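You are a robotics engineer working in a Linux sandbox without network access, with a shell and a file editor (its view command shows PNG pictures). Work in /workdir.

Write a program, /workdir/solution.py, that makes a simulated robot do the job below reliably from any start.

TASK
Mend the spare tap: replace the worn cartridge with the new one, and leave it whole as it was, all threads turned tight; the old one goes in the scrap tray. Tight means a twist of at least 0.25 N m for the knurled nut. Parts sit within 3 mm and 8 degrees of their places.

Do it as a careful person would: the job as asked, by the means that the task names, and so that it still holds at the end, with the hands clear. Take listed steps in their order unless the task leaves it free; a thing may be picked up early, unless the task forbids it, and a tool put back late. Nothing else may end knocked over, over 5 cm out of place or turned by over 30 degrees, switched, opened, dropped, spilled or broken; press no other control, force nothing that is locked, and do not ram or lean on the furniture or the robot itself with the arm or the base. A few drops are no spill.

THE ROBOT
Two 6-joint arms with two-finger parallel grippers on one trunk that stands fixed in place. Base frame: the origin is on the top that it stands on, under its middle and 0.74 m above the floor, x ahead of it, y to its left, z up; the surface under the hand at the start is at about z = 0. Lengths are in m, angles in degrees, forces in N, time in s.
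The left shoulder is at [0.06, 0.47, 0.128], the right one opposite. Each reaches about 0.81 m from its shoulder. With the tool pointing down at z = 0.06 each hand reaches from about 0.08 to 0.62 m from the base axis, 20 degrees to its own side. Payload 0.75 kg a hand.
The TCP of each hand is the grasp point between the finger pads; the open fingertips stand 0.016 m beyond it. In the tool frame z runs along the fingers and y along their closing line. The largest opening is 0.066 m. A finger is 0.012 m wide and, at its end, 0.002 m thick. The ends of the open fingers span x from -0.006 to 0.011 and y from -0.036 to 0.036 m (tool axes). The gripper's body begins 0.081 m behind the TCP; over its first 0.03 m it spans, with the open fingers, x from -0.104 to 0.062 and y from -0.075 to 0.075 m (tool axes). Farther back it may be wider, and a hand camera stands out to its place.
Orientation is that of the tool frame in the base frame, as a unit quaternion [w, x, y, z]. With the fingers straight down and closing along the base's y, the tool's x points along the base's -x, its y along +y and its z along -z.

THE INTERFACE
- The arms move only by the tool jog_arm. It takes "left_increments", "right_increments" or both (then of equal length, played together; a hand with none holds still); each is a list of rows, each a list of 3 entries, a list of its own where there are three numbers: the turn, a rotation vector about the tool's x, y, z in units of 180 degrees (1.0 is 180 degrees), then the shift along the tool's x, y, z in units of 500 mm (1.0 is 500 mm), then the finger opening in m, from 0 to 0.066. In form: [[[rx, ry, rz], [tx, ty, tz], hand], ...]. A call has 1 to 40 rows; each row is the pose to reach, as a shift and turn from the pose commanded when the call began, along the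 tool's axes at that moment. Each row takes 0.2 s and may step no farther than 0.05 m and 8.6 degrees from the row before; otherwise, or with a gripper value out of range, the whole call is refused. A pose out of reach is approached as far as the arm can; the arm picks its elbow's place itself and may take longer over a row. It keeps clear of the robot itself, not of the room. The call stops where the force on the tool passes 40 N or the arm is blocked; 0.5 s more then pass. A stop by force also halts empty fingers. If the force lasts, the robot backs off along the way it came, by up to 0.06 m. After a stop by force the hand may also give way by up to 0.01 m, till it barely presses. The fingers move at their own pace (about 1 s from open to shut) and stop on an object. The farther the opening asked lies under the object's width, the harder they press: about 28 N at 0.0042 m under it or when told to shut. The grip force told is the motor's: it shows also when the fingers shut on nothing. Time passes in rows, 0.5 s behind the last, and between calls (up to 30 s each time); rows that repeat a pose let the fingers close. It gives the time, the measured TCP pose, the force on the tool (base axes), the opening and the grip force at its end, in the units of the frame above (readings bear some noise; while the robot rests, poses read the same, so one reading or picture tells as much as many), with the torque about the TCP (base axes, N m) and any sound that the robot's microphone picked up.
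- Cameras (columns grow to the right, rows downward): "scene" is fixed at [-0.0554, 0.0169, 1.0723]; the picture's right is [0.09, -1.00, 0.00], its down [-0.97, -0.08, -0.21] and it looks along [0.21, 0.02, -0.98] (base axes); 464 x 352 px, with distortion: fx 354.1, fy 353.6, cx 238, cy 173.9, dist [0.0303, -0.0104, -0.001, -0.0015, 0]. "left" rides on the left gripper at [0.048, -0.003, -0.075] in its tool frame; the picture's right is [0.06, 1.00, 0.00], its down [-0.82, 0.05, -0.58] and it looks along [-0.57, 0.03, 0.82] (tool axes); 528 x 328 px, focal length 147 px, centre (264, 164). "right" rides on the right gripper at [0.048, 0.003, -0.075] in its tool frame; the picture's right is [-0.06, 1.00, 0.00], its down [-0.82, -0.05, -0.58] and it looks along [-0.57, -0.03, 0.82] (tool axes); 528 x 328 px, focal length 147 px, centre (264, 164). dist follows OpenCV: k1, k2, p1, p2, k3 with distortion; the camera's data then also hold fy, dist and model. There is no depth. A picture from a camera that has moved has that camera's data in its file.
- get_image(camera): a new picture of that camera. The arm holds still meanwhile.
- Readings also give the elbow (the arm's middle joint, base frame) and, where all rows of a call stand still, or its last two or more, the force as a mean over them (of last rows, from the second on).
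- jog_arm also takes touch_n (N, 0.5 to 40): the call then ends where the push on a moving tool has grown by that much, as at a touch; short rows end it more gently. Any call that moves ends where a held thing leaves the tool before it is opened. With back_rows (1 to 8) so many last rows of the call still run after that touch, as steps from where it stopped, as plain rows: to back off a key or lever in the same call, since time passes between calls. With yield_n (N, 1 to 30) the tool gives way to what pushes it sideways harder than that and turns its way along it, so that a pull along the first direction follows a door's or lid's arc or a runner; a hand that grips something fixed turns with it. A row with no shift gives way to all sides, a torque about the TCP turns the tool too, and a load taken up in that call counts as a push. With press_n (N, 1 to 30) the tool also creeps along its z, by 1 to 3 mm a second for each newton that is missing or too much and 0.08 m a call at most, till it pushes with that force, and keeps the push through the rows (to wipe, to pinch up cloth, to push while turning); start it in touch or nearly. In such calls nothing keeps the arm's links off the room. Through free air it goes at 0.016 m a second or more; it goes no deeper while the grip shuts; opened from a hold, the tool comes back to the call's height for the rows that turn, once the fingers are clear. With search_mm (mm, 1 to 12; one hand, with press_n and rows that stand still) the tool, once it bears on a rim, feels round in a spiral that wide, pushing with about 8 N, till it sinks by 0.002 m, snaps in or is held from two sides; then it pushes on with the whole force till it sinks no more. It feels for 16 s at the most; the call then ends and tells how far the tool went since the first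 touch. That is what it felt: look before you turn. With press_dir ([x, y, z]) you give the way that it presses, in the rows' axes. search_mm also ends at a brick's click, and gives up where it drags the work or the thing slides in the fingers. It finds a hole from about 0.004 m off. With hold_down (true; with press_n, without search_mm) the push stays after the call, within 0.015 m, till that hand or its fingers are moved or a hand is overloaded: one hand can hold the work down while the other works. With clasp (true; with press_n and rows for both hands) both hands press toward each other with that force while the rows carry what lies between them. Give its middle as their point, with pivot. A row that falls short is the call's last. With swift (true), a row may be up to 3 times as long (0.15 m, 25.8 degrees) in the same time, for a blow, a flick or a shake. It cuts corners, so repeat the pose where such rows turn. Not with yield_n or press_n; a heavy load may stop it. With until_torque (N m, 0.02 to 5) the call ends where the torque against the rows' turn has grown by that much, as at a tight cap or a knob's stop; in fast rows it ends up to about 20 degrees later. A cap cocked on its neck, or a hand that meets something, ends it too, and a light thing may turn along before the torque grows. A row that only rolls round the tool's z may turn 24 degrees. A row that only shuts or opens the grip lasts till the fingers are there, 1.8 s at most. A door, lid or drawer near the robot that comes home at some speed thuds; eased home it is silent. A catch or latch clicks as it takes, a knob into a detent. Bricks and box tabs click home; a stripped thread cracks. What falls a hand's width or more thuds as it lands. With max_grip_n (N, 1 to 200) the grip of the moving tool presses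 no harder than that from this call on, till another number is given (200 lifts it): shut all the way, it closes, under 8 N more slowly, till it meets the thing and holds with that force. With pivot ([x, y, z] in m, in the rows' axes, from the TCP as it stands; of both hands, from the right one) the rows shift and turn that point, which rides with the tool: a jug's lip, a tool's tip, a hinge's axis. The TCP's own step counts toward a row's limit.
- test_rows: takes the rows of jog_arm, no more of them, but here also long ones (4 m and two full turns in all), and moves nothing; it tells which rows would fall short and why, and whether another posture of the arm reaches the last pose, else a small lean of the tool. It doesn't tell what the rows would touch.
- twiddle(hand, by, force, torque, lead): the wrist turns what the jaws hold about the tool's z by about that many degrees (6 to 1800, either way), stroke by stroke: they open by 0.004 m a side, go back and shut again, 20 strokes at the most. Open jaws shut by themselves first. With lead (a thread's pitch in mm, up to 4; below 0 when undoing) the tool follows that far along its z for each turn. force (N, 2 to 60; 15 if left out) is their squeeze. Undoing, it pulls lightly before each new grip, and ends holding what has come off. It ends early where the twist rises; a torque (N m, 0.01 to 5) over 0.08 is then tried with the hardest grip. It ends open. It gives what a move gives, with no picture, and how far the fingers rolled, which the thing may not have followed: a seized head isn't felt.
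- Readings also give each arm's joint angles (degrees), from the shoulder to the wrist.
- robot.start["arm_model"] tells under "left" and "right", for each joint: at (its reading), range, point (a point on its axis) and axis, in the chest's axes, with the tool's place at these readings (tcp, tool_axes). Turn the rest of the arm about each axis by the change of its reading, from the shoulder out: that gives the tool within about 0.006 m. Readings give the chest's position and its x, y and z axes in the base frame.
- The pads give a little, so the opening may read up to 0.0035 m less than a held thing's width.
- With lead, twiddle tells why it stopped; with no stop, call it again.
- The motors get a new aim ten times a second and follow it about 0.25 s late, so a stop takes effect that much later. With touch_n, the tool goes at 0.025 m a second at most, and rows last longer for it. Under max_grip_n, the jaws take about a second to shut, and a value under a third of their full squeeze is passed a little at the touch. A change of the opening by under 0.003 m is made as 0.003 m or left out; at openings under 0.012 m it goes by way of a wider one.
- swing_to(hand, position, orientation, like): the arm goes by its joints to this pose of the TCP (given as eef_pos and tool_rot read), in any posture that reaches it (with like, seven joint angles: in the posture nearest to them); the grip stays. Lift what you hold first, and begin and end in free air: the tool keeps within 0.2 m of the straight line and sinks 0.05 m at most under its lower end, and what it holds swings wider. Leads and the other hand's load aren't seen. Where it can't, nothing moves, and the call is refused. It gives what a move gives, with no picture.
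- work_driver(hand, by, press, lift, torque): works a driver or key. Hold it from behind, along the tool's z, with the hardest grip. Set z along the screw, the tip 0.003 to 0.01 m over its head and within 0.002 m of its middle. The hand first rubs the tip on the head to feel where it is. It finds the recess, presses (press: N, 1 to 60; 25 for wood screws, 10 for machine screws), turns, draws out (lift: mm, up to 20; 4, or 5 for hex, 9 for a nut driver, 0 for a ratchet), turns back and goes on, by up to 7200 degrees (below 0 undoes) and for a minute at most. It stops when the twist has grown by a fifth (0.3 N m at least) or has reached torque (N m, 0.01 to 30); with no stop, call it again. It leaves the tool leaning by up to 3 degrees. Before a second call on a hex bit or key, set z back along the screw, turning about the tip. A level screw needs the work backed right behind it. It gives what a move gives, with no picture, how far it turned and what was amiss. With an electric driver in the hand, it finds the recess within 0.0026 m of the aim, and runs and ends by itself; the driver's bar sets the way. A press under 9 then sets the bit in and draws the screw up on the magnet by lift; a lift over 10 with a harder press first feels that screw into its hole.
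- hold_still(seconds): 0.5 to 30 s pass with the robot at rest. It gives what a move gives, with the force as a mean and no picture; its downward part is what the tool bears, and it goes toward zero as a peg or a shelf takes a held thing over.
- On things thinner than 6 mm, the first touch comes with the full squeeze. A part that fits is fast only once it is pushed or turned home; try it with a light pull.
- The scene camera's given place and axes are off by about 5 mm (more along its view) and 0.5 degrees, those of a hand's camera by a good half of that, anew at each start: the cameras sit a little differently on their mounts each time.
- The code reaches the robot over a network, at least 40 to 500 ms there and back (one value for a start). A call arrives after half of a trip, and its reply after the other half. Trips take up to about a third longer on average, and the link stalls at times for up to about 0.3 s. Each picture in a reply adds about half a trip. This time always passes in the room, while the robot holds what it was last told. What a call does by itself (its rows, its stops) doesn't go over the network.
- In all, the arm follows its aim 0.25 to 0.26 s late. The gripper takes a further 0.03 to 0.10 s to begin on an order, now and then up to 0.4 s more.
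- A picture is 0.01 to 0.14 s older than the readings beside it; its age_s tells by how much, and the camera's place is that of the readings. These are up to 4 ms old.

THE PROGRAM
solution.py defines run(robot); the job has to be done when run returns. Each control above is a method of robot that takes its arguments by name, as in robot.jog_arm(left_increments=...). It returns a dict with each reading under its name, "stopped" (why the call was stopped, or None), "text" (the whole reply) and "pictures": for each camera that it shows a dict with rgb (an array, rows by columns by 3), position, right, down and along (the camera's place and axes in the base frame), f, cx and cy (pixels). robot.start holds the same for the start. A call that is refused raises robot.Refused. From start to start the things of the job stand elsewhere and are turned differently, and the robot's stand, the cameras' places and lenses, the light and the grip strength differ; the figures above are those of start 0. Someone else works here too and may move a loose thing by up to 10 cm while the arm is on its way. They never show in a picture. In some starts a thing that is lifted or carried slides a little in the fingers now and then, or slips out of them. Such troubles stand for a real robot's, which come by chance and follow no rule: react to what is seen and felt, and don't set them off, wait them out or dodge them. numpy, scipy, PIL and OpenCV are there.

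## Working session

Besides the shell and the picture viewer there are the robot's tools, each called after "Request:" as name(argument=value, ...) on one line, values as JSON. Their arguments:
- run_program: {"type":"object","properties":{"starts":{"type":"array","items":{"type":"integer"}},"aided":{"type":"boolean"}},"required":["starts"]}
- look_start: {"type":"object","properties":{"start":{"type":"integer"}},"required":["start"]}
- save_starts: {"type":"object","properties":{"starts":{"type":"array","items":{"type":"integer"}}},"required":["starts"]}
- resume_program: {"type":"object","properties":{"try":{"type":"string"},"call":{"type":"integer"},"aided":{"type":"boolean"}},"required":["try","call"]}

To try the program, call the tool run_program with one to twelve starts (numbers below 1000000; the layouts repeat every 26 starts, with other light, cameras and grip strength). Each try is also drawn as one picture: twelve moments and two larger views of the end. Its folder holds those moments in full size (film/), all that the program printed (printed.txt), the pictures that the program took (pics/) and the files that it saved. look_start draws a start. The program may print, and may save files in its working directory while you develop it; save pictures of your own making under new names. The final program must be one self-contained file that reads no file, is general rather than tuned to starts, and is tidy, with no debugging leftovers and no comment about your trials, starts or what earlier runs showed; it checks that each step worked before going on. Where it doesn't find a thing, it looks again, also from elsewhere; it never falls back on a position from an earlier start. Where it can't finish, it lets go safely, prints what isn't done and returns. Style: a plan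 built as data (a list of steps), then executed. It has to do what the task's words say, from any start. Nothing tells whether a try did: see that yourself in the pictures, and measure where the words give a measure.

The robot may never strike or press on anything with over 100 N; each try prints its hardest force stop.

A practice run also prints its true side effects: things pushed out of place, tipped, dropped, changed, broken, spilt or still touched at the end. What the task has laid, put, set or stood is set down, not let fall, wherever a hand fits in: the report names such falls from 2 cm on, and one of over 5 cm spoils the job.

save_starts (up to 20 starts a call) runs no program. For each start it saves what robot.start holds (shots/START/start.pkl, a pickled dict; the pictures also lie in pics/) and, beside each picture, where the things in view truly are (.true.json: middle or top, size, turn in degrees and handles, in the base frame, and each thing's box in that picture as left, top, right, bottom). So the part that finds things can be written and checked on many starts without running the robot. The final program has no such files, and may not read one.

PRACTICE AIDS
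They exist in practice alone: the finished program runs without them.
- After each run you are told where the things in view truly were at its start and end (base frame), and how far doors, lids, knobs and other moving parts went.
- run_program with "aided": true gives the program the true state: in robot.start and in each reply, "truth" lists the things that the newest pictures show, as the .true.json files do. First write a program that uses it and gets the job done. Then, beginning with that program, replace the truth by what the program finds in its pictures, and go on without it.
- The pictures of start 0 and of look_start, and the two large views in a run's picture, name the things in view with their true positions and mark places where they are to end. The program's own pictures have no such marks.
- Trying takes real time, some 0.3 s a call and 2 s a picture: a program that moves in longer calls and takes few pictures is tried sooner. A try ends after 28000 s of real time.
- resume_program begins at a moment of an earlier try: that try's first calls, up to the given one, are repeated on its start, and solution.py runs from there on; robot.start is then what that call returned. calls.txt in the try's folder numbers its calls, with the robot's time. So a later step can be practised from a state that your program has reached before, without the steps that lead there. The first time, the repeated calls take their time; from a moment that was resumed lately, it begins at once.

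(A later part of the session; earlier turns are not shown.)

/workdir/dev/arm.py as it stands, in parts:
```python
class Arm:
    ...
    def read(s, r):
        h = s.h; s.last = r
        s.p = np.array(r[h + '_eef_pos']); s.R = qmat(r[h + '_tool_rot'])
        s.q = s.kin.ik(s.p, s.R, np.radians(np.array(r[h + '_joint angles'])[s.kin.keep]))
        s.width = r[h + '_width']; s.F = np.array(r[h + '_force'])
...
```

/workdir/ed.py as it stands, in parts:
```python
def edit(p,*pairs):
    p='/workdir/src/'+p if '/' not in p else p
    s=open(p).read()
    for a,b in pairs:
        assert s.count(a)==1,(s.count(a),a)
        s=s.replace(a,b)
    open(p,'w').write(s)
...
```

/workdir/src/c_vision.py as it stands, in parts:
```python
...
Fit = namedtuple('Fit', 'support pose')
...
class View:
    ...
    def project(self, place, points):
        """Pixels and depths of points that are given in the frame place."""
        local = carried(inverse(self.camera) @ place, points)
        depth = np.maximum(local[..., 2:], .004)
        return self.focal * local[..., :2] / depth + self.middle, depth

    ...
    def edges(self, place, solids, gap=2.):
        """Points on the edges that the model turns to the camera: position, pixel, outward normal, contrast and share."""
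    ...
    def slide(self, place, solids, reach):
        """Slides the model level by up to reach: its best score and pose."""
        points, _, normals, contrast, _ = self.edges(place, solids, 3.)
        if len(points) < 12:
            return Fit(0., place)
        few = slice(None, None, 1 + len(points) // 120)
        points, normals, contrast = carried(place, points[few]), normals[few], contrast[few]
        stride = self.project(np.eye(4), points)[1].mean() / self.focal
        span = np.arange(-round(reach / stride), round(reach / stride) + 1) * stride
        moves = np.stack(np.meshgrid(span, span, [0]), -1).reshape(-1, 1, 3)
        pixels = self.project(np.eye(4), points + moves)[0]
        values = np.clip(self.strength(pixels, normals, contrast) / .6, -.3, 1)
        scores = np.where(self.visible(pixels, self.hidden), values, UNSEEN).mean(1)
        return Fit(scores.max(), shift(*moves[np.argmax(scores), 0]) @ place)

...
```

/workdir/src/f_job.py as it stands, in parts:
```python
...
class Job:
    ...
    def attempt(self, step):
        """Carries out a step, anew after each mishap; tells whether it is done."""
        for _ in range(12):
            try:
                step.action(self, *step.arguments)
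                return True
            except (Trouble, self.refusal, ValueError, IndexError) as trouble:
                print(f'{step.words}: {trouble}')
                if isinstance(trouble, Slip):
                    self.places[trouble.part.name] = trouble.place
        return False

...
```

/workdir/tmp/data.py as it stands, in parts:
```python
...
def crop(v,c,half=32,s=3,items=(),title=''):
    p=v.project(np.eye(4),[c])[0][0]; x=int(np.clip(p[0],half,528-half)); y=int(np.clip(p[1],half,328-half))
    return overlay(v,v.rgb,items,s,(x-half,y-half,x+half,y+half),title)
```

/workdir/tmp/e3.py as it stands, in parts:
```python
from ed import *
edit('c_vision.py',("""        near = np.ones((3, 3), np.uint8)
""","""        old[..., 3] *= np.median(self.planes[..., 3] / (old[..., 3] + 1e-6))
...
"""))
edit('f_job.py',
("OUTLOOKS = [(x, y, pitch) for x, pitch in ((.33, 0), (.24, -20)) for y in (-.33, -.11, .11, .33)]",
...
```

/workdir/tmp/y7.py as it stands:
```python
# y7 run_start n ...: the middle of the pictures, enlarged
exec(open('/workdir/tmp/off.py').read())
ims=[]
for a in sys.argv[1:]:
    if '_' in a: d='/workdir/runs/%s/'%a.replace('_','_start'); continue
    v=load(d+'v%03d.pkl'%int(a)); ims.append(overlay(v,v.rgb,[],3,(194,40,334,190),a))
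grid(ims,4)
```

Request:
run_program(starts=[117,118,119,120,121,122,123,124,125,126,127,128], aided=true)

```text
start 117: the program ran to its end; ended at 135 s after 103 calls; force stops 0; side effects: none; picture: runs/038_start117/film.png
truly, at the start (base frame, m): spare tap middle [0.192, -0.05, 0.067], turned -88.0 degrees; new cartridge middle [0.066, 0.191, 0.041], turned -106.0 degrees; mixer handle middle [0.191, -0.05, 0.177], turned -88.0 degrees; dome cover middle [0.221, -0.049, 0.139], turned -88.0 degrees; scrap tray top [0.149, -0.225, 0.004], turned -79.0 degrees; scrap tray middle [0.149, -0.225, 0.013], turned -79.0 degrees; leaflet middle [0.455, -0.02, 0.133], turned -85.0 degrees; parts tray middle [0.128, 0.236, 0.006], turned -106.0 degrees; napkin middle [0.372, -0.533, 0.027], its own corners [[0.411, -0.531, 0.006], [0.45, -0.594, 0.025], [0.287, -0.662, 0.007], [0.294, -0.414, 0.044]], 36% lying open
truly, at the end (base frame, m): spare tap middle [0.192, -0.05, 0.067], turned -88.0 degrees; new cartridge middle [0.066, 0.191, 0.041], turned -106.0 degrees; mixer handle middle [0.064, -0.077, 0.012], turned -45.0 degrees; dome cover middle [0.221, -0.049, 0.139], turned -88.0 degrees; worn cartridge middle [0.22, -0.049, 0.144], turned -88.0 degrees; scrap tray top [0.149, -0.225, 0.004], turned -79.0 degrees; scrap tray middle [0.149, -0.225, 0.013], turned -79.0 degrees; parts tray middle [0.128, 0.236, 0.006], turned -106.0 degrees; leaflet middle [0.455, -0.02, 0.133], turned -85.0 degrees
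#87 DROP mixer handle [231.0 -56.0 245.0]
#88 take off the mixer handle: the mixer handle has left the fingers
e 1222, in find_loose
    relief = self.leave_out(view, part)
  File "solution.py", line 1187, in leave_out
    found = view.slide(place, solids, .024)
  File "solution.py", line 415, in slide
    values = np.clip(self.strength(pixels, normals, contrast) / .6, -.3, 1)
                     ~~~~~~~~~~~~~^^^^^^^^^^^^^^^^^^^^^^^^^^^
  File "solution.py", line 389, in strength
    step = (self.sample(pixels - .8 * normals) - self.sample(pixels + .8 * normals)) * contrast[..., :4]
            ~~~~~~~~~~~^^^^^^^^^^^^^^^^^^^^^^^
  File "solution.py", line 317, in sample
    values = cv2.remap(self.planes, flat[..., 0], flat[..., 1], cv2.INTER_LINEAR, borderMode=cv2.BORDER_REPLICATE)
cv2.error: OpenCV(4.12.0) /io/opencv/modules/imgproc/src/imgwarp.cpp:1713: error: (-215:Assertion failed) dst.cols < SHRT_MAX && dst.rows < SHRT_MAX && src.cols < SHRT_MAX && src.rows < SHRT_MAX in function 'remap'


END 103 clock 134

start 118: the program ran to its end; ended at 280 s after 197 calls; force stops 0; side effects: none; picture: runs/038_start118/film.png
truly, at the start (base frame, m): spare tap middle [0.2, -0.033, 0.067], turned -110.0 degrees; new cartridge middle [0.064, 0.205, 0.041], turned -125.0 degrees; mixer handle middle [0.199, -0.033, 0.177], turned -110.0 degrees; dome cover middle [0.228, -0.043, 0.139], turned -110.0 degrees; scrap tray top [0.126, -0.23, 0.004], turned -66.0 degrees; napkin middle [0.372, -0.533, 0.027], its own corners [[0.411, -0.531, 0.006], [0.45, -0.594, 0.025], [0.287, -0.662, 0.007], [0.294, -0.414, 0.044]], 36% lying open; linen basket middle [0.37, -0.555, 0.033], turned -90.0 degrees; scrap tray middle [0.126, -0.23, 0.013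], turned -66.0 degrees; parts tray middle [0.136, 0.228, 0.006], turned -125.0 degrees
truly, at the end (base frame, m): spare tap middle [0.2, -0.033, 0.067], turned -110.0 degrees; new cartridge middle [0.064, 0.205, 0.041], turned -125.0 degrees; limiter ring middle [0.415, -0.199, 0.006], turned -110.0 degrees; mixer handle middle [0.266, -0.216, 0.012], turned -87.0 degrees; knurled nut middle [0.228, -0.043, 0.135], turned -110.0 degrees; dome cover middle [0.257, -0.285, 0.024], turned -87.0 degrees; worn cartridge middle [0.227, -0.043, 0.144], turned -110.0 degrees; scrap tray top [0.126, -0.23, 0.004], turned -66.0 degrees; leaflet middle [0.482, 0.025, 0.133], turned -87.0 degrees; scrap tray middle [0.126, -0.23, 0.013], turned -66.0 degrees; napkin middle [0.372, -0.533, 0.027], its own corners [[0.411, -0.531, 0.006], [0.45, -0.594, 0.025], [0.287, -0.662, 0.007], [0.294, -0.414, 0.044]], 36% lying open; linen basket middle [0.37, -0.555, 0.033], turned -90.0 degrees; parts tray middle [0.136, 0.228, 0.006], turned -125.0 degrees
#179 DROP limiter ring [ 345.0 -248.0  235.0]
#180 take off the limiter ring: the limiter ring has left the fingers
#188 take off the limiter ring: the right arm did not get to where it was sent
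ocess_time(); r = f(job, *a, **k)
                                  ~^^^^^^^^^^^^^^
  File "solution.py", line 1395, in fetch
    if sight := self.find_loose(self.hand_for(arm, part, guess), part, guess, changes):
                ~~~~~~~~~~~~~~~^^^^^^^^^^^^^^^^^^^^^^^^^^^^^^^^^^^^^^^^^^^^^^^^^^^^^^^
  File "solution.py", line 1791, in g
    t0 = time.process_time(); r = f(job, *a, **k)
                                  ~^^^^^^^^^^^^^^
  File "solution.py", line 1222, in find_loose
    relief = self.leave_out(view, part)
  File "solution.py", line 1187, in leave_out
    found = view.slide(place, solids, .024)
  File "solution.py", line 414, in slide
    pixels = self.project(np.eye(4), points + moves)[0]
                                     ~~~~~~~^~~~~~~
numpy._core._exceptions._ArrayMemoryError: Unable to allocate 7.71 GiB for an array with shape (2900209, 119, 3) and data type float64

END 197 clock 280

start 119: the program ran to its end; ended at 380 s after 318 calls; force stops 0; side effects: none; picture: runs/038_start119/film.png
truly, at the start (base frame, m): spare tap middle [0.186, -0.061, 0.067], turned -112.0 degrees; new cartridge middle [0.065, 0.152, 0.041], turned -104.0 degrees; mixer handle middle [0.185, -0.06, 0.177], turned -112.0 degrees; dome cover middle [0.214, -0.072, 0.139], turned -112.0 degrees; scrap tray top [0.174, -0.286, 0.004], turned -95.0 degrees; napkin middle [0.373, -0.583, 0.027], its own corners [[0.411, -0.581, 0.006], [0.45, -0.644, 0.025], [0.287, -0.712, 0.007], [0.294, -0.464, 0.044]], 36% lying open; linen basket middle [0.37, -0.605, 0.033], turned -90.0 degrees; scrap tray middle [0.174, -0.286, 0.013], turned -95.0 degrees
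truly, at the end (base frame, m): spare tap middle [0.186, -0.061, 0.067], turned -112.0 degrees; new cartridge middle [0.065, 0.152, 0.041], turned -104.0 degrees; thrust washer middle [0.231, -0.127, 0.022], turned -118.0 degrees; limiter ring middle [0.105, -0.166, 0.004], turned -87.0 degrees; mixer handle middle [0.279, -0.37, 0.012], turned -84.0 degrees; knurled nut middle [0.334, -0.426, 0.013], turned -31.0 degrees; dome cover middle [0.388, -0.384, 0.024], turned -86.0 degrees; worn cartridge middle [0.213, -0.071, 0.144], turned -111.0 degrees; scrap tray top [0.174, -0.286, 0.004], turned -95.0 degrees; napkin middle [0.373, -0.583, 0.027], its own corners [[0.411, -0.581, 0.006], [0.45, -0.644, 0.025], [0.287, -0.712, 0.007], [0.295, -0.466, 0.047]], 36% lying open; linen basket middle [0.37, -0.605, 0.033], turned -90.0 degrees; scrap tray middle [0.174, -0.286, 0.013], turned -95.0 degrees; parts tray middle [0.124, 0.199, 0.006], turned -104.0 degrees
#308 DROP thrust washer [ 305.0 -193.0  241.0]
#309 take off the thrust washer: the thrust washer has left the fingers
e 1222, in find_loose
    relief = self.leave_out(view, part)
  File "solution.py", line 1187, in leave_out
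    found = view.slide(place, solids, .024)
  File "solution.py", line 415, in slide
    values = np.clip(self.strength(pixels, normals, contrast) / .6, -.3, 1)
                     ~~~~~~~~~~~~~^^^^^^^^^^^^^^^^^^^^^^^^^^^
  File "solution.py", line 389, in strength
    step = (self.sample(pixels - .8 * normals) - self.sample(pixels + .8 * normals)) * contrast[..., :4]
            ~~~~~~~~~~~^^^^^^^^^^^^^^^^^^^^^^^
  File "solution.py", line 317, in sample
    values = cv2.remap(self.planes, flat[..., 0], flat[..., 1], cv2.INTER_LINEAR, borderMode=cv2.BORDER_REPLICATE)
cv2.error: OpenCV(4.12.0) /io/opencv/modules/imgproc/src/imgwarp.cpp:1713: error: (-215:Assertion failed) dst.cols < SHRT_MAX && dst.rows < SHRT_MAX && src.cols < SHRT_MAX && src.rows < SHRT_MAX in function 'remap'


END 318 clock 379

start 120: the program ran to its end; ended at 1239 s after 779 calls; force stops 0; side effects: none; picture: runs/038_start120/film.png
truly, at the start (base frame, m): spare tap middle [0.214, -0.001, 0.067], turned -60.0 degrees; new cartridge middle [0.144, 0.182, 0.041], turned -73.0 degrees; mixer handle middle [0.213, -0.002, 0.177], turned -60.0 degrees; dome cover middle [0.239, 0.014, 0.139], turned -60.0 degrees; scrap tray top [0.17, -0.226, 0.004], turned -61.0 degrees; leaflet middle [0.443, -0.007, 0.133], turned -90.0 degrees; scrap tray middle [0.17, -0.226, 0.013], turned -61.0 degrees; parts tray middle [0.17, 0.253, 0.006], turned -73.0 degrees
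truly, at the end (base frame, m): spare tap middle [0.214, -0.001, 0.067], turned -60.0 degrees; new cartridge middle [0.144, 0.182, 0.041], turned -73.0 degrees; limiter ring middle [0.239, 0.014, 0.152], turned -60.0 degrees; mixer handle middle [0.316, 0.26, 0.012], turned -86.0 degrees; knurled nut middle [0.239, 0.014, 0.135], turned -60.0 degrees; dome cover middle [0.23, 0.005, 0.162], turned -61.0 degrees; worn cartridge middle [0.238, 0.013, 0.144], turned -60.0 degrees; scrap tray top [0.17, -0.226, 0.004], turned -61.0 degrees; napkin middle [0.373, -0.533, 0.027], its own corners [[0.411, -0.531, 0.006], [0.45, -0.594, 0.025], [0.287, -0.662, 0.007], [0.294, -0.414, 0.044]], 36% lying open; linen basket middle [0.37, -0.555, 0.033], turned -90.0 degrees; parts tray middle [0.17, 0.253, 0.006], turned -73.0 degrees; scrap tray middle [0.17, -0.226, 0.013], turned -61.0 degrees
#133 DROP dome cover [244.0  18.0 244.0]
#134 take off the dome cover: the dome cover has left the fingers
#196 take off the dome cover: the dome cover is not to be seen
#256 take off the dome cover: the dome cover is not to be seen
#316 take off the dome cover: the dome cover is not to be seen
#379 take off the dome cover: the dome cover is not to be seen
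#442 take off the dome cover: the dome cover is not to be seen
#502 take off the dome cover: the dome cover is not to be seen
#562 take off the dome cover: the dome cover is not to be seen
#622 take off the dome cover: the dome cover is not to be seen
#688 take off the dome cover: the dome cover is not as it seemed
#731 take off the dome cover: the dome cover is not to be seen
#777 take off the dome cover: the dome cover is not to be seen
#777 GAVE UP
END 779 clock 1238

start 121: the program ran to its end; ended at 146 s after 106 calls; force stops 0; side effects: none; picture: runs/038_start121/film.png
truly, at the start (base frame, m): spare tap middle [0.172, -0.018, 0.067], turned -104.0 degrees; new cartridge middle [0.12, 0.144, 0.041], turned -79.0 degrees; mixer handle middle [0.171, -0.017, 0.177], turned -104.0 degrees; dome cover middle [0.201, -0.025, 0.139], turned -104.0 degrees; scrap tray top [0.12, -0.231, 0.004], turned -101.0 degrees; scrap tray middle [0.12, -0.231, 0.013], turned -101.0 degrees; napkin middle [0.372, -0.533, 0.027], its own corners [[0.411, -0.531, 0.006], [0.45, -0.594, 0.025], [0.287, -0.662, 0.007], [0.294, -0.414, 0.044]], 36% lying open; leaflet middle [0.442, 0.011, 0.133], turned -104.0 degrees; linen basket middle [0.37, -0.555, 0.033], turned -90.0 degrees; parts tray middle [0.154, 0.211, 0.006], turned -79.0 degrees
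truly, at the end (base frame, m): spare tap middle [0.172, -0.018, 0.067], turned -104.0 degrees; new cartridge middle [0.107, 0.17, 0.041], turned -83.0 degrees; mixer handle middle [0.07, 0.094, 0.012], turned -119.0 degrees; dome cover middle [0.201, -0.025, 0.139], turned -104.0 degrees; worn cartridge middle [0.2, -0.025, 0.144], turned -104.0 degrees; scrap tray top [0.12, -0.231, 0.004], turned -101.0 degrees; parts tray middle [0.156, 0.216, 0.006], turned -80.0 degrees; napkin middle [0.372, -0.533, 0.027], its own corners [[0.411, -0.531, 0.006], [0.45, -0.594, 0.025], [0.287, -0.662, 0.007], [0.294, -0.414, 0.044]], 36% lying open; linen basket middle [0.37, -0.555, 0.033], turned -90.0 degrees; scrap tray middle [0.12, -0.231, 0.013], turned -101.0 degrees; leaflet middle [0.442, 0.011, 0.133], turned -104.0 degrees
#88 DROP mixer handle [218.0 -39.0 235.0]
#89 take off the mixer handle: the mixer handle has left the fingers
", line 1355, in pick
    relief = self.leave_out(view, part)
  File "solution.py", line 1187, in leave_out
    found = view.slide(place, solids, .024)
  File "solution.py", line 415, in slide
    values = np.clip(self.strength(pixels, normals, contrast) / .6, -.3, 1)
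                     ~~~~~~~~~~~~~^^^^^^^^^^^^^^^^^^^^^^^^^^^
  File "solution.py", line 389, in strength
    step = (self.sample(pixels - .8 * normals) - self.sample(pixels + .8 * normals)) * contrast[..., :4]
            ~~~~~~~~~~~^^^^^^^^^^^^^^^^^^^^^^^
  File "solution.py", line 317, in sample
    values = cv2.remap(self.planes, flat[..., 0], flat[..., 1], cv2.INTER_LINEAR, borderMode=cv2.BORDER_REPLICATE)
cv2.error: OpenCV(4.12.0) /io/opencv/modules/imgproc/src/imgwarp.cpp:1713: error: (-215:Assertion failed) dst.cols < SHRT_MAX && dst.rows < SHRT_MAX && src.cols < SHRT_MAX && src.rows < SHRT_MAX in function 'remap'


END 106 clock 146

start 122: the program ran to its end; ended at 126 s after 96 calls; force stops 0; side effects: none; picture: runs/038_start122/film.png
truly, at the start (base frame, m): spare tap middle [0.154, -0.036, 0.067], turned -88.0 degrees; new cartridge middle [0.078, 0.166, 0.041], turned -113.0 degrees; mixer handle middle [0.153, -0.036, 0.177], turned -88.0 degrees; dome cover middle [0.183, -0.035, 0.139], turned -88.0 degrees; scrap tray top [0.137, -0.245, 0.004], turned -90.0 degrees; scrap tray middle [0.137, -0.245, 0.013], turned -90.0 degrees; leaflet middle [0.442, -0.056, 0.133], turned -101.0 degrees; napkin middle [0.372, -0.583, 0.027], its own corners [[0.411, -0.581, 0.006], [0.45, -0.644, 0.025], [0.287, -0.712, 0.007], [0.294, -0.464, 0.044]], 36% lying open; linen basket middle [0.37, -0.605, 0.033], turned -90.0 degrees; parts tray middle [0.144, 0.203, 0.006], turned -113.0 degrees
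truly, at the end (base frame, m): spare tap middle [0.154, -0.036, 0.067], turned -88.0 degrees; new cartridge middle [0.078, 0.166, 0.041], turned -113.0 degrees; mixer handle middle [0.297, -0.026, 0.015], turned 163.0 degrees; dome cover middle [0.183, -0.035, 0.139], turned -88.0 degrees; worn cartridge middle [0.182, -0.035, 0.144], turned -88.0 degrees; scrap tray top [0.137, -0.245, 0.004], turned -90.0 degrees; leaflet middle [0.444, -0.056, 0.133], turned -101.0 degrees; parts tray middle [0.144, 0.203, 0.006], turned -113.0 degrees; napkin middle [0.372, -0.583, 0.027], its own corners [[0.411, -0.581, 0.006], [0.45, -0.644, 0.025], [0.287, -0.712, 0.007], [0.294, -0.464, 0.044]], 36% lying open; scrap tray middle [0.137, -0.245, 0.013], turned -90.0 degrees; linen basket middle [0.37, -0.605, 0.033], turned -90.0 degrees
#85 take off the mixer handle: the mixer handle has left the fingers
e 1222, in find_loose
    relief = self.leave_out(view, part)
  File "solution.py", line 1187, in leave_out
    found = view.slide(place, solids, .024)
  File "solution.py", line 415, in slide
    values = np.clip(self.strength(pixels, normals, contrast) / .6, -.3, 1)
                     ~~~~~~~~~~~~~^^^^^^^^^^^^^^^^^^^^^^^^^^^
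  File "solution.py", line 389, in strength
    step = (self.sample(pixels - .8 * normals) - self.sample(pixels + .8 * normals)) * contrast[..., :4]
            ~~~~~~~~~~~^^^^^^^^^^^^^^^^^^^^^^^
  File "solution.py", line 317, in sample
    values = cv2.remap(self.planes, flat[..., 0], flat[..., 1], cv2.INTER_LINEAR, borderMode=cv2.BORDER_REPLICATE)
cv2.error: OpenCV(4.12.0) /io/opencv/modules/imgproc/src/imgwarp.cpp:1713: error: (-215:Assertion failed) dst.cols < SHRT_MAX && dst.rows < SHRT_MAX && src.cols < SHRT_MAX && src.rows < SHRT_MAX in function 'remap'


END 96 clock 125

start 123: the program ran to its end; ended at 583 s after 405 calls; force stops 0; side effects: mixer worn was dropped, not set down; picture: runs/038_start123/film.png
truly, at the start (base frame, m): spare tap middle [0.155, -0.127, 0.067], turned -99.0 degrees; new cartridge middle [0.115, 0.088, 0.041], turned -94.0 degrees; mixer handle middle [0.154, -0.127, 0.177], turned -99.0 degrees; dome cover middle [0.184, -0.132, 0.139], turned -99.0 degrees; scrap tray top [0.136, -0.318, 0.004], turned -129.0 degrees; napkin middle [0.373, -0.633, 0.027], its own corners [[0.411, -0.631, 0.006], [0.45, -0.694, 0.025], [0.287, -0.762, 0.007], [0.294, -0.514, 0.044]], 36% lying open; linen basket middle [0.37, -0.655, 0.033], turned -90.0 degrees; scrap tray middle [0.136, -0.318, 0.013], turned -129.0 degrees
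truly, at the end (base frame, m): spare tap middle [0.155, -0.127, 0.067], turned -99.0 degrees; new cartridge middle [0.115, 0.088, 0.041], turned -94.0 degrees; limiter ring middle [0.258, -0.015, 0.004], turned -91.0 degrees; mixer handle middle [0.235, -0.254, 0.012], turned -90.0 degrees; knurled nut middle [0.366, -0.36, 0.013], turned -45.0 degrees; dome cover middle [0.287, -0.324, 0.024], turned -91.0 degrees; worn cartridge middle [0.272, -0.178, 0.014], turned -32.0 degrees; scrap tray top [0.136, -0.318, 0.004], turned -129.0 degrees; leaflet middle [0.444, -0.079, 0.133], turned -81.0 degrees; scrap tray middle [0.136, -0.318, 0.013], turned -129.0 degrees; parts tray middle [0.165, 0.145, 0.006], turned -94.0 degrees
#371 DROP worn cartridge [ 164.0 -205.0  248.0]
#372 put the worn cartridge in the scrap tray: the worn cartridge has left the fingers
#396 put the worn cartridge in the scrap tray: the fingers did not get the worn cartridge
ocess_time(); r = f(job, *a, **k)
                                  ~^^^^^^^^^^^^^^
  File "solution.py", line 1395, in fetch
    if sight := self.find_loose(self.hand_for(arm, part, guess), part, guess, changes):
                ~~~~~~~~~~~~~~~^^^^^^^^^^^^^^^^^^^^^^^^^^^^^^^^^^^^^^^^^^^^^^^^^^^^^^^
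  File "solution.py", line 1791, in g
    t0 = time.process_time(); r = f(job, *a, **k)
                                  ~^^^^^^^^^^^^^^
  File "solution.py", line 1222, in find_loose
    relief = self.leave_out(view, part)
  File "solution.py", line 1187, in leave_out
    found = view.slide(place, solids, .024)
  File "solution.py", line 414, in slide
    pixels = self.project(np.eye(4), points + moves)[0]
                                     ~~~~~~~^~~~~~~
numpy._core._exceptions._ArrayMemoryError: Unable to allocate 7.80 GiB for an array with shape (3115225, 112, 3) and data type float64

END 405 clock 582

start 124: the program ran to its end; ended at 697 s after 454 calls; force stops 0; side effects: none; picture: runs/038_start124/film.png
truly, at the start (base frame, m): spare tap middle [0.209, -0.012, 0.067], turned -115.0 degrees; new cartridge middle [0.074, 0.166, 0.041], turned -91.0 degrees; mixer handle middle [0.208, -0.011, 0.177], turned -115.0 degrees; dome cover middle [0.236, -0.024, 0.139], turned -115.0 degrees; scrap tray top [0.133, -0.225, 0.004], turned -118.0 degrees; leaflet middle [0.45, -0.028, 0.133], turned -89.0 degrees; scrap tray middle [0.133, -0.225, 0.013], turned -118.0 degrees; parts tray middle [0.122, 0.225, 0.006], turned -91.0 degrees
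truly, at the end (base frame, m): spare tap middle [0.209, -0.012, 0.067], turned -115.0 degrees; new cartridge middle [0.235, -0.024, 0.144], turned -114.0 degrees; thrust washer middle [0.273, -0.329, 0.002], turned -92.0 degrees; limiter ring middle [0.232, -0.28, 0.004], turned -91.0 degrees; mixer handle middle [0.238, -0.165, 0.012], turned -91.0 degrees; knurled nut middle [0.341, -0.304, 0.013], turned -35.0 degrees; dome cover middle [0.291, -0.237, 0.024], turned -91.0 degrees; worn cartridge middle [0.127, -0.227, 0.041], turned -111.0 degrees; scrap tray top [0.133, -0.225, 0.004], turned -118.0 degrees; scrap tray middle [0.133, -0.225, 0.013], turned -118.0 degrees; napkin middle [0.373, -0.533, 0.027], its own corners [[0.411, -0.531, 0.006], [0.45, -0.594, 0.025], [0.287, -0.662, 0.007], [0.294, -0.414, 0.044]], 36% lying open; linen basket middle [0.37, -0.555, 0.033], turned -90.0 degrees; leaflet middle [0.45, -0.028, 0.133], turned -89.0 degrees; parts tray middle [0.122, 0.225, 0.006], turned -91.0 degrees
", line 1355, in pick
    relief = self.leave_out(view, part)
  File "solution.py", line 1187, in leave_out
    found = view.slide(place, solids, .024)
  File "solution.py", line 415, in slide
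    values = np.clip(self.strength(pixels, normals, contrast) / .6, -.3, 1)
                     ~~~~~~~~~~~~~^^^^^^^^^^^^^^^^^^^^^^^^^^^
  File "solution.py", line 389, in strength
    step = (self.sample(pixels - .8 * normals) - self.sample(pixels + .8 * normals)) * contrast[..., :4]
            ~~~~~~~~~~~^^^^^^^^^^^^^^^^^^^^^^^
  File "solution.py", line 317, in sample
    values = cv2.remap(self.planes, flat[..., 0], flat[..., 1], cv2.INTER_LINEAR, borderMode=cv2.BORDER_REPLICATE)
cv2.error: OpenCV(4.12.0) /io/opencv/modules/imgproc/src/imgwarp.cpp:1713: error: (-215:Assertion failed) dst.cols < SHRT_MAX && dst.rows < SHRT_MAX && src.cols < SHRT_MAX && src.rows < SHRT_MAX in function 'remap'


END 454 clock 696

start 125: the program ran to its end; ended at 232 s after 148 calls; force stops 0; side effects: none; picture: runs/038_start125/film.png
truly, at the start (base frame, m): spare tap middle [0.216, -0.004, 0.067], turned -75.0 degrees; new cartridge middle [0.101, 0.183, 0.041], turned -93.0 degrees; mixer handle middle [0.215, -0.004, 0.177], turned -75.0 degrees; dome cover middle [0.245, 0.004, 0.139], turned -75.0 degrees; scrap tray top [0.145, -0.182, 0.004], turned -83.0 degrees; leaflet middle [0.453, 0.008, 0.133], turned -87.0 degrees; scrap tray middle [0.145, -0.182, 0.013], turned -83.0 degrees; parts tray middle [0.15, 0.241, 0.006], turned -93.0 degrees
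truly, at the end (base frame, m): spare tap middle [0.216, -0.004, 0.067], turned -75.0 degrees; new cartridge middle [0.101, 0.183, 0.041], turned -93.0 degrees; limiter ring middle [0.245, 0.004, 0.152], turned -75.0 degrees; mixer handle middle [0.316, 0.273, 0.012], turned 168.0 degrees; knurled nut middle [0.245, 0.004, 0.135], turned -75.0 degrees; worn cartridge middle [0.244, 0.003, 0.144], turned -75.0 degrees; scrap tray top [0.145, -0.182, 0.004], turned -83.0 degrees; parts tray middle [0.15, 0.241, 0.006], turned -93.0 degrees; napkin middle [0.372, -0.533, 0.027], its own corners [[0.411, -0.531, 0.006], [0.45, -0.594, 0.025], [0.287, -0.662, 0.007], [0.294, -0.414, 0.044]], 36% lying open; leaflet middle [0.453, 0.008, 0.133], turned -87.0 degrees; linen basket middle [0.37, -0.555, 0.033], turned -90.0 degrees; scrap tray middle [0.145, -0.182, 0.013], turned -83.0 degrees
#138 DROP dome cover [258.0  81.0 238.0]
#139 take off the dome cover: the dome cover has left the fingers
e 1222, in find_loose
    relief = self.leave_out(view, part)
  File "solution.py", line 1187, in leave_out
    found = view.slide(place, solids, .024)
  File "solution.py", line 415, in slide
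    values = np.clip(self.strength(pixels, normals, contrast) / .6, -.3, 1)
                     ~~~~~~~~~~~~~^^^^^^^^^^^^^^^^^^^^^^^^^^^
  File "solution.py", line 389, in strength
    step = (self.sample(pixels - .8 * normals) - self.sample(pixels + .8 * normals)) * contrast[..., :4]
            ~~~~~~~~~~~^^^^^^^^^^^^^^^^^^^^^^^
  File "solution.py", line 317, in sample
    values = cv2.remap(self.planes, flat[..., 0], flat[..., 1], cv2.INTER_LINEAR, borderMode=cv2.BORDER_REPLICATE)
cv2.error: OpenCV(4.12.0) /io/opencv/modules/imgproc/src/imgwarp.cpp:1713: error: (-215:Assertion failed) dst.cols < SHRT_MAX && dst.rows < SHRT_MAX && src.cols < SHRT_MAX && src.rows < SHRT_MAX in function 'remap'


END 148 clock 231

start 126: the program ran to its end; ended at 414 s after 319 calls; force stops 0; side effects: none; picture: runs/038_start126/film.png
truly, at the start (base frame, m): spare tap middle [0.204, -0.037, 0.067], turned -77.0 degrees; new cartridge middle [0.116, 0.189, 0.041], turned -106.0 degrees; mixer handle middle [0.203, -0.037, 0.177], turned -77.0 degrees; dome cover middle [0.233, -0.03, 0.139], turned -77.0 degrees; scrap tray top [0.133, -0.24, 0.004], turned -104.0 degrees; scrap tray middle [0.133, -0.24, 0.013], turned -104.0 degrees; leaflet middle [0.434, -0.024, 0.133], turned -93.0 degrees; parts tray middle [0.176, 0.234, 0.006], turned -106.0 degrees; napkin middle [0.372, -0.533, 0.027], its own corners [[0.411, -0.531, 0.006], [0.45, -0.594, 0.025], [0.287, -0.662, 0.007], [0.294, -0.414, 0.044]], 36% lying open
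truly, at the end (base frame, m): spare tap middle [0.204, -0.037, 0.067], turned -77.0 degrees; new cartridge middle [0.116, 0.189, 0.041], turned -106.0 degrees; thrust washer middle [0.232, -0.03, 0.143], turned -77.0 degrees; limiter ring middle [0.205, -0.161, 0.004], turned -89.0 degrees; mixer handle middle [0.25, -0.274, 0.012], turned -88.0 degrees; knurled nut middle [0.312, -0.15, 0.024], turned 178.0 degrees; dome cover middle [0.26, -0.165, 0.024], turned -88.0 degrees; worn cartridge middle [0.231, -0.031, 0.144], turned -77.0 degrees; scrap tray top [0.132, -0.242, 0.004], turned -105.0 degrees; leaflet middle [0.434, -0.024, 0.133], turned -93.0 degrees; scrap tray middle [0.132, -0.242, 0.013], turned -105.0 degrees; parts tray middle [0.176, 0.234, 0.006], turned -106.0 degrees; napkin middle [0.372, -0.533, 0.027], its own corners [[0.411, -0.531, 0.006], [0.45, -0.594, 0.025], [0.287, -0.662, 0.007], [0.294, -0.414, 0.044]], 36% lying open; linen basket middle [0.37, -0.555, 0.033], turned -90.0 degrees
#263 DROP knurled nut [ 294.0 -176.0  239.0]
#264 take off the knurled nut: the knurled nut has left the fingers
#313 take off the knurled nut: there is no way to take the knurled nut
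e 1222, in find_loose
    relief = self.leave_out(view, part)
  File "solution.py", line 1187, in leave_out
    found = view.slide(place, solids, .024)
  File "solution.py", line 415, in slide
    values = np.clip(self.strength(pixels, normals, contrast) / .6, -.3, 1)
                     ~~~~~~~~~~~~~^^^^^^^^^^^^^^^^^^^^^^^^^^^
  File "solution.py", line 389, in strength
    step = (self.sample(pixels - .8 * normals) - self.sample(pixels + .8 * normals)) * contrast[..., :4]
            ~~~~~~~~~~~^^^^^^^^^^^^^^^^^^^^^^^
  File "solution.py", line 317, in sample
    values = cv2.remap(self.planes, flat[..., 0], flat[..., 1], cv2.INTER_LINEAR, borderMode=cv2.BORDER_REPLICATE)
cv2.error: OpenCV(4.12.0) /io/opencv/modules/imgproc/src/imgwarp.cpp:1713: error: (-215:Assertion failed) dst.cols < SHRT_MAX && dst.rows < SHRT_MAX && src.cols < SHRT_MAX && src.rows < SHRT_MAX in function 'remap'


END 319 clock 414

start 127: the program did not end by itself; ended at 409 s after 343 calls; force stops 0; side effects: none; picture: runs/038_start127/film.png
truly, at the start (base frame, m): spare tap middle [0.227, 0.028, 0.067], turned -84.0 degrees; new cartridge middle [0.126, 0.178, 0.041], turned -88.0 degrees; mixer handle middle [0.226, 0.028, 0.177], turned -84.0 degrees; dome cover middle [0.257, 0.031, 0.139], turned -84.0 degrees; scrap tray top [0.144, -0.208, 0.004], turned -99.0 degrees; leaflet middle [0.453, -0.01, 0.133], turned -90.0 degrees; scrap tray middle [0.144, -0.208, 0.013], turned -99.0 degrees; parts tray middle [0.17, 0.24, 0.006], turned -88.0 degrees
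truly, at the end (base frame, m): spare tap middle [0.228, 0.028, 0.067], turned -83.0 degrees; new cartridge middle [0.126, 0.178, 0.041], turned -88.0 degrees; thrust washer middle [0.322, 0.23, 0.002], turned -88.0 degrees; limiter ring middle [0.307, 0.324, 0.004], turned 173.0 degrees; mixer handle middle [0.324, 0.265, 0.012], turned -91.0 degrees; knurled nut middle [0.414, 0.307, 0.013], turned -44.0 degrees; dome cover middle [0.294, 0.187, 0.024], turned -93.0 degrees; worn cartridge middle [0.256, 0.032, 0.144], turned -83.0 degrees; scrap tray top [0.144, -0.208, 0.004], turned -99.0 degrees; parts tray middle [0.17, 0.24, 0.006], turned -88.0 degrees; leaflet middle [0.453, -0.01, 0.133], turned -90.0 degrees; napkin middle [0.372, -0.533, 0.027], its own corners [[0.411, -0.531, 0.006], [0.45, -0.594, 0.025], [0.287, -0.662, 0.007], [0.294, -0.414, 0.044]], 36% lying open; linen basket middle [0.37, -0.555, 0.033], turned -90.0 degrees; scrap tray middle [0.144, -0.208, 0.013], turned -99.0 degrees
#180 DROP limiter ring [284.0 178.0 237.0]
#181 take off the limiter ring: the limiter ring has left the fingers
#333 DROP thrust washer [336.0 276.0 240.0]
#334 take off the thrust washer: the thrust washer has left the fingers

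start 128: the program ran to its end; ended at 320 s after 233 calls; force stops 0; side effects: none; picture: runs/038_start128/film.png
truly, at the start (base frame, m): spare tap middle [0.225, -0.04, 0.067], turned -80.0 degrees; new cartridge middle [0.078, 0.164, 0.041], turned -108.0 degrees; mixer handle middle [0.224, -0.041, 0.177], turned -80.0 degrees; dome cover middle [0.255, -0.035, 0.139], turned -80.0 degrees; scrap tray top [0.139, -0.224, 0.004], turned -77.0 degrees; scrap tray middle [0.139, -0.224, 0.013], turned -77.0 degrees; leaflet middle [0.454, 0.012, 0.133], turned -87.0 degrees; napkin middle [0.372, -0.533, 0.027], its own corners [[0.411, -0.531, 0.006], [0.45, -0.594, 0.025], [0.287, -0.662, 0.007], [0.294, -0.414, 0.044]], 36% lying open; parts tray middle [0.14, 0.208, 0.006], turned -108.0 degrees
truly, at the end (base frame, m): spare tap middle [0.226, -0.04, 0.067], turned -80.0 degrees; new cartridge middle [0.078, 0.164, 0.041], turned -108.0 degrees; limiter ring middle [0.259, -0.221, 0.004], turned 91.0 degrees; mixer handle middle [0.274, -0.236, 0.012], turned -83.0 degrees; knurled nut middle [0.255, -0.035, 0.135], turned -80.0 degrees; dome cover middle [0.257, -0.173, 0.024], turned -85.0 degrees; worn cartridge middle [0.254, -0.036, 0.144], turned -80.0 degrees; scrap tray top [0.139, -0.224, 0.004], turned -77.0 degrees; scrap tray middle [0.139, -0.224, 0.013], turned -77.0 degrees; leaflet middle [0.454, 0.012, 0.133], turned -87.0 degrees; napkin middle [0.372, -0.533, 0.027], its own corners [[0.411, -0.531, 0.006], [0.45, -0.594, 0.025], [0.287, -0.662, 0.007], [0.294, -0.414, 0.044]], 36% lying open; linen basket middle [0.37, -0.555, 0.033], turned -90.0 degrees; parts tray middle [0.14, 0.208, 0.006],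 turned -108.0 degrees
#180 DROP limiter ring [ 264.0 -267.0  238.0]
#181 take off the limiter ring: the limiter ring has left the fingers
", line 1355, in pick
    relief = self.leave_out(view, part)
  File "solution.py", line 1187, in leave_out
    found = view.slide(place, solids, .024)
  File "solution.py", line 415, in slide
    values = np.clip(self.strength(pixels, normals, contrast) / .6, -.3, 1)
                     ~~~~~~~~~~~~~^^^^^^^^^^^^^^^^^^^^^^^^^^^
  File "solution.py", line 389, in strength
    step = (self.sample(pixels - .8 * normals) - self.sample(pixels + .8 * normals)) * contrast[..., :4]
            ~~~~~~~~~~~^^^^^^^^^^^^^^^^^^^^^^^
  File "solution.py", line 317, in sample
    values = cv2.remap(self.planes, flat[..., 0], flat[..., 1], cv2.INTER_LINEAR, borderMode=cv2.BORDER_REPLICATE)
cv2.error: OpenCV(4.12.0) /io/opencv/modules/imgproc/src/imgwarp.cpp:1713: error: (-215:Assertion failed) dst.cols < SHRT_MAX && dst.rows < SHRT_MAX && src.cols < SHRT_MAX && src.rows < SHRT_MAX in function 'remap'


END 233 clock 319
```

```bash
cd /workdir; export OMP_NUM_THREADS=1 OPENBLAS_NUM_THREADS=1; cat > tmp/e1.py <<'E'
from ed import *
edit('c_vision.py',('''        points, _, normals, contrast, _ = self.edges(place, solids, 3.)
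        if len(points) < 12:
            return Fit(0., place)
        few = slice(None, None, 1 + len(points) // 120)
''','''        points, pixels, normals, contrast, _ = self.edges(place, solids, 3.)
        inside = np.flatnonzero(self.inside(pixels))
        if len(inside) < 12:
            return Fit(0., place)
        few = inside[::1 + len(inside) // 120]
'''),("stride = self.project(np.eye(4), points)[1].mean() / self.focal","stride = max(self.project(np.eye(4), points)[1].mean() / self.focal, reach / 60, .0003)"))
edit('f_job.py',("ValueError, IndexError)","ValueError, IndexError, cv2.error)"))
E
python3 -c "exec(open('tmp/e1.py').read())"; W=200 ./lv 038_start120 cover 134 200 | grep -A3 "take_hanging"; W=200 ./lv 038_start118 ring 180 197 | grep -v fit_loose; ./lg 038_start118 ring 185 188 | cut -c1-200;  W=200 ./lv 038_start123 worn 372 400 | grep -v fit_loose; W=200 ./lv 038_start126 nut 264 319 | grep -v "fit_loose\|survey\| look " | tail -22
```

```text
 > take_hanging left dome cover
 #137 look cover [230, 5, 162] y-61 t28
 fit_hanging 0.44 [238 9 133]
 < take_hanging False
 #140 look cover [230, 5, 162] y-61 t28
 < survey (0.22, 0.1) at 140
 likely dome cover 4 spots 1.5s: 0.29 [202 182 28] t88; 0.27 [71 263 28] t89; 0.26 [118 259 28] t135; 0.26 [77 258 28] t90; 0.25 [180 185 28] t135
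--
 > take_hanging left dome cover
 #196 look cover [230, 5, 162] y-61 t28
 fit_hanging 0.42 [239 12 134]
 < take_hanging False
!! take off the dome cover: the dome cover is not to be seen
 > take_hanging left dome cover
 #197 look cover [230, 5, 162] y-61 t28
 fit_hanging 0.43 [239 11 133]
 < take_hanging False
 #200 look cover [230, 5, 162] y-61 t28
 < survey (0.22, 0.1) at 200
 likely dome cover 3 spots 1.1s: 0.28 [125 205 22] t90; 0.28 [165 -113 23] t91; 0.27 [176 154 38] t135; 0.27 [121 203 22] t90; 0.27 [172 149 38] t135
!! take off the limiter ring: the limiter ring has left the fingers
 #183 look ring [386, -192, 6] y-83 t8
 < survey (0.34, -0.3) at 183
 likely limiter ring 6 spots 0.2s: 0.71 [392 -197 6] t0; 0.70 [392 -197 16] t89; 0.62 [391 -198 21] t90; 0.54 [396 -205 11] t89; 0.54 [396 -205 11] t91
 #186 look ring [386, -192, 6] y-83 t8
 likely limiter ring 1 spots 0.1s: 0.83 [389 -184 5] t1; 0.67 [384 -188 11] t90; 0.58 [386 -188 11] t89; 0.49 [373 -200 20] t91; 0.48 [377 -196 16] t90
 < find_loose 0.75 [389 -184 5] t1; 0.62 [386 -188 11] t89; 0.54 [384 -188 11] t90; 0.51 [373 -200 20] t91; 0.51 [377 -196 16] t90
 < choose (Grasp(stage=1, yaw=-105, pitch=-20, grip=Grip(height=0.004, width=0.028)), 3)
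!! take off the limiter ring: the right arm did not get to where it was sent
 #191 look ring [415, -199, 6] y-110 t7
 < survey (0.34, -0.1) at 191
 likely limiter ring 5 spots 0.1s: 0.00 [412 -204 1] t0; 0.00 [353 -105 1] t0; 0.00 [366 -53 1] t0; 0.00 [370 -1 1] t0; 0.00 [372 50 1] t0
 #194 look ring [415, -199, 6] y-110 t7
 < survey (0.34, -0.3) at 194
 likely limiter ring 10 spots 0.2s: 0.73 [422 -206 10] t0; 0.65 [420 -205 16] t89; 0.63 [419 -207 21] t90; 0.56 [418 -211 11] t90; 0.56 [425 -215 16] t90
 #197 look ring [415, -199, 6] y-110 t7
Traceback (most recent call last):
 File "solution.py", line 1812, in run
 if not job.attempt(step):
 ~~~~~~~~~~~^^^^^^
 File "solution.py", line 1667, in attempt
 step.action(self, *step.arguments)
 ~~~~~~~~~~~^^^^^^^^^^^^^^^^^^^^^^^
 File "solution.py", line 1497, in take_off
 self.get(self.main, part)
 ~~~~~~~~^^^^^^^^^^^^^^^^^
 File "solution.py", line 1486, in get
 self.fetch(arm, part)
 ~~~~~~~~~~^^^^^^^^^^^
 File "solution.py", line 1791, in g
 t0 = time.process_time(); r = f(job, *a, **k)
 ~^^^^^^^^^^^^^^
 File "solution.py", line 1395, in fetch
 if sight := self.find_loose(self.hand_for(arm, part, guess), part, guess, changes):
 ~~~~~~~~~~~~~~~^^^^^^^^^^^^^^^^^^^^^^^^^^^^^^^^^^^^^^^^^^^^^^^^^^^^^^^
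 File "solution.py", line 1791, in g
 t0 = time.process_time(); r = f(job, *a, **k)
 ~^^^^^^^^^^^^^^
 File "solution.py", line 1222, in find_loose
 relief = self.leave_out(view, part)
 File "solution.py", line 1187, in leave_out
 found = view.slide(place, solids, .024)
 File "solution.py", line 414, in slide
 pixels = self.project(np.eye(4), points + moves)[0]
 ~~~~~~~^~~~~~~
numpy._core._exceptions._ArrayMemoryError: Unable to allocate 7.71 GiB for an array with shape (2900209, 119, 3) and data type float64

 #185 249s r [318.4 -256.2 121.4] yaw 39.9 lean [-26.3 31.3] F [0.5, -0.1, 1.2] Tz 0.02 w 65.9 g 0.1
 #186 look ring [386, -192, 6] y-83.0 t8
 likely limiter ring 1 spots 0.1s: 0.83 [389.5 -184.8 5.9] t1; 0.67 [384.9 -188.7 11.7] t90; 0.58 [386.1 -188.0 11.4] t89; 0.49 [373.9 -200.7 20.8] t91; 0.48 [377.6 -196.4 16.5] t90
 fit_loose 0.67 [394.0 -195.1 -1.3] yaw -0.0 lean [-0.3 -0.7]
 fit_loose 0.42 [384.6 -200.0 5.6] yaw 25.1 lean [37.9 -81.4]
 fit_loose 0.65 [394.6 -194.6 17.3] yaw -122.9 lean [-74.8 48.4]
 fit_loose 0.53 [395.5 -196.3 20.8] yaw -141.9 lean [-55.8 71.3]
 fit_loose 0.53 [388.1 -200.9 22.5] yaw -165.6 lean [-22.2 86.5]
 < find_loose 0.75 [389.5 -184.8 5.9] t1; 0.62 [386.1 -188.0 11.4] t89; 0.54 [384.9 -188.7 11.7] t90; 0.51 [373.9 -200.7 20.8] t91; 0.51 [377.6 -196.4 16.5] t90
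 > pick limiter ring
 > choose limiter ring
 < choose (Grasp(stage=1, yaw=-105, pitch=-20, grip=Grip(height=0.004, width=0.028)), 3)
 #187 256s r [386.1 -192.2 235.9] yaw -105.0 lean [-19.0 5.0] F [-2.9, -1.8, -1.3] Tz -0.04 w 48.1 g 0.1
 #188 264s r [391.1 -188.5 69.4] yaw -105.0 lean [-19.5 5.5] F [-0.7, -0.3, -2.2] Tz -0.03 w 48.1 g 0.1 {'touch_n': 12} ["stopped in row 7 (right hand): the force on the tool changed by as much as was
!! take off the limiter ring: the right arm did not get to where it was sent
 > fetch right limiter ring
 > survey limiter ring
!! put the worn cartridge in the scrap tray: the worn cartridge has left the fingers
 #375 look worn [272, -178, 14] y-32 t90
 > take_hanging right worn cartridge
 #378 look worn [272, -178, 14] y-32 t90
 fit_hanging 0.63 [183 -132 126]
 > pull right worn cartridge
 > take right worn cartridge
!! put the worn cartridge in the scrap tray: the fingers did not get the worn cartridge
 #399 look worn [272, -178, 14] y-32 t90
 > take_hanging right worn cartridge
 < take_hanging False
 ~^^^^^^^^^^^^^^
 File "solution.py", line 1395, in fetch
 if sight := self.find_loose(self.hand_for(arm, part, guess), part, guess, changes):
 ~~~~~~~~~~~~~~~^^^^^^^^^^^^^^^^^^^^^^^^^^^^^^^^^^^^^^^^^^^^^^^^^^^^^^^
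 File "solution.py", line 1791, in g
 t0 = time.process_time(); r = f(job, *a, **k)
 ~^^^^^^^^^^^^^^
 File "solution.py", line 1222, in find_loose
 relief = self.leave_out(view, part)
 File "solution.py", line 1187, in leave_out
 found = view.slide(place, solids, .024)
 File "solution.py", line 415, in slide
 values = np.clip(self.strength(pixels, normals, contrast) / .6, -.3, 1)
 ~~~~~~~~~~~~~^^^^^^^^^^^^^^^^^^^^^^^^^^^
 File "solution.py", line 389, in strength
 step = (self.sample(pixels -  * normals) - self.sample(pixels +  * normals)) * contrast[..., :4]
 ~~~~~~~~~~~^^^^^^^^^^^^^^^^^^^^^^^
 File "solution.py", line 317, in sample
 values = cv2.remap(self.planes, flat[..., 0], flat[..., 1], cv2.INTER_LINEAR, borderMode=cv2.BORDER_REPLICATE)
cv2.error: OpenCV(4.12.0) /io/opencv/modules/imgproc/src/imgwarp.cpp:1713: error: (-215:Assertion failed) dst.cols < SHRT_MAX && dst.rows < SHRT_MAX && src.cols < SHRT_MAX && src.rows < SHRT_MAX in fu
```

```bash
cd /workdir; export OMP_NUM_THREADS=1 OPENBLAS_NUM_THREADS=1; sed -i "s/^    l=l.rstrip(); m=/    if l.startswith('Traceback'): break\n    l=l.rstrip(); m=/" lg; W=170 ./lv 038_start126 nut 264 319 | grep -v "fit_loose\|likely.*: *$" | grep -B2 -A1 "find_loose\|!!" | head -40; python3 tmp/y6.py 1 038_120 137 140 038_118 186 038_126 267 270 273 ; cp tmp/a.png tmp/b.png; python3 tmp/y7.py 038_120 137; python3 -c "
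from PIL import Image
a,b=Image.open('/workdir/tmp/a.png'),Image.open('/workdir/tmp/b.png'); w=Image.new('RGB',(b.width+420,450)); w.paste(b,(0,0)); w.paste(a.crop((0,0,420,450)),(b.width,0)); w.save('/workdir/tmp/a.png')"
```

```text
!! take off the knurled nut: the knurled nut has left the fingers
 #267 look nut [312, -150, 24] y178 t90
--
 #270 look nut [312, -150, 24] y178 t90
 likely knurled nut 1 spots 0.5s: 0.34 [315 -157 19] t89; 0.31 [320 -156 19] t90; 0.29 [316 -150 14] t180; 0.26 [315 -151 15] t1
 < find_loose 0.47 [315 -157 19] t89; 0.35 [320 -156 19] t90; 0.33 [316 -150 14] t180; 0.29 [315 -151 15] t1
 #273 look nut [312, -150, 24] y178 t90
 likely knurled nut 1 spots 0.5s: 0.32 [307 -165 29] t90; 0.32 [316 -157 19] t91; 0.29 [313 -165 30] t90; 0.00 [319 -146 9] t180; -0.01 [318 -146 9] t0
 < find_loose 0.46 [307 -165 29] t90; 0.42 [316 -157 19] t91; 0.40 [313 -165 30] t90; 0.17 [319 -146 9] t180; 0.13 [318 -146 9] t0
 #276 look nut [312, -150, 24] y178 t90
--
 fit_hanging 0.29 [237 -35 121]
 < take_hanging False
!! take off the knurled nut: there is no way to take the knurled nut
 #316 look nut [312, -150, 24] y178 t90
```

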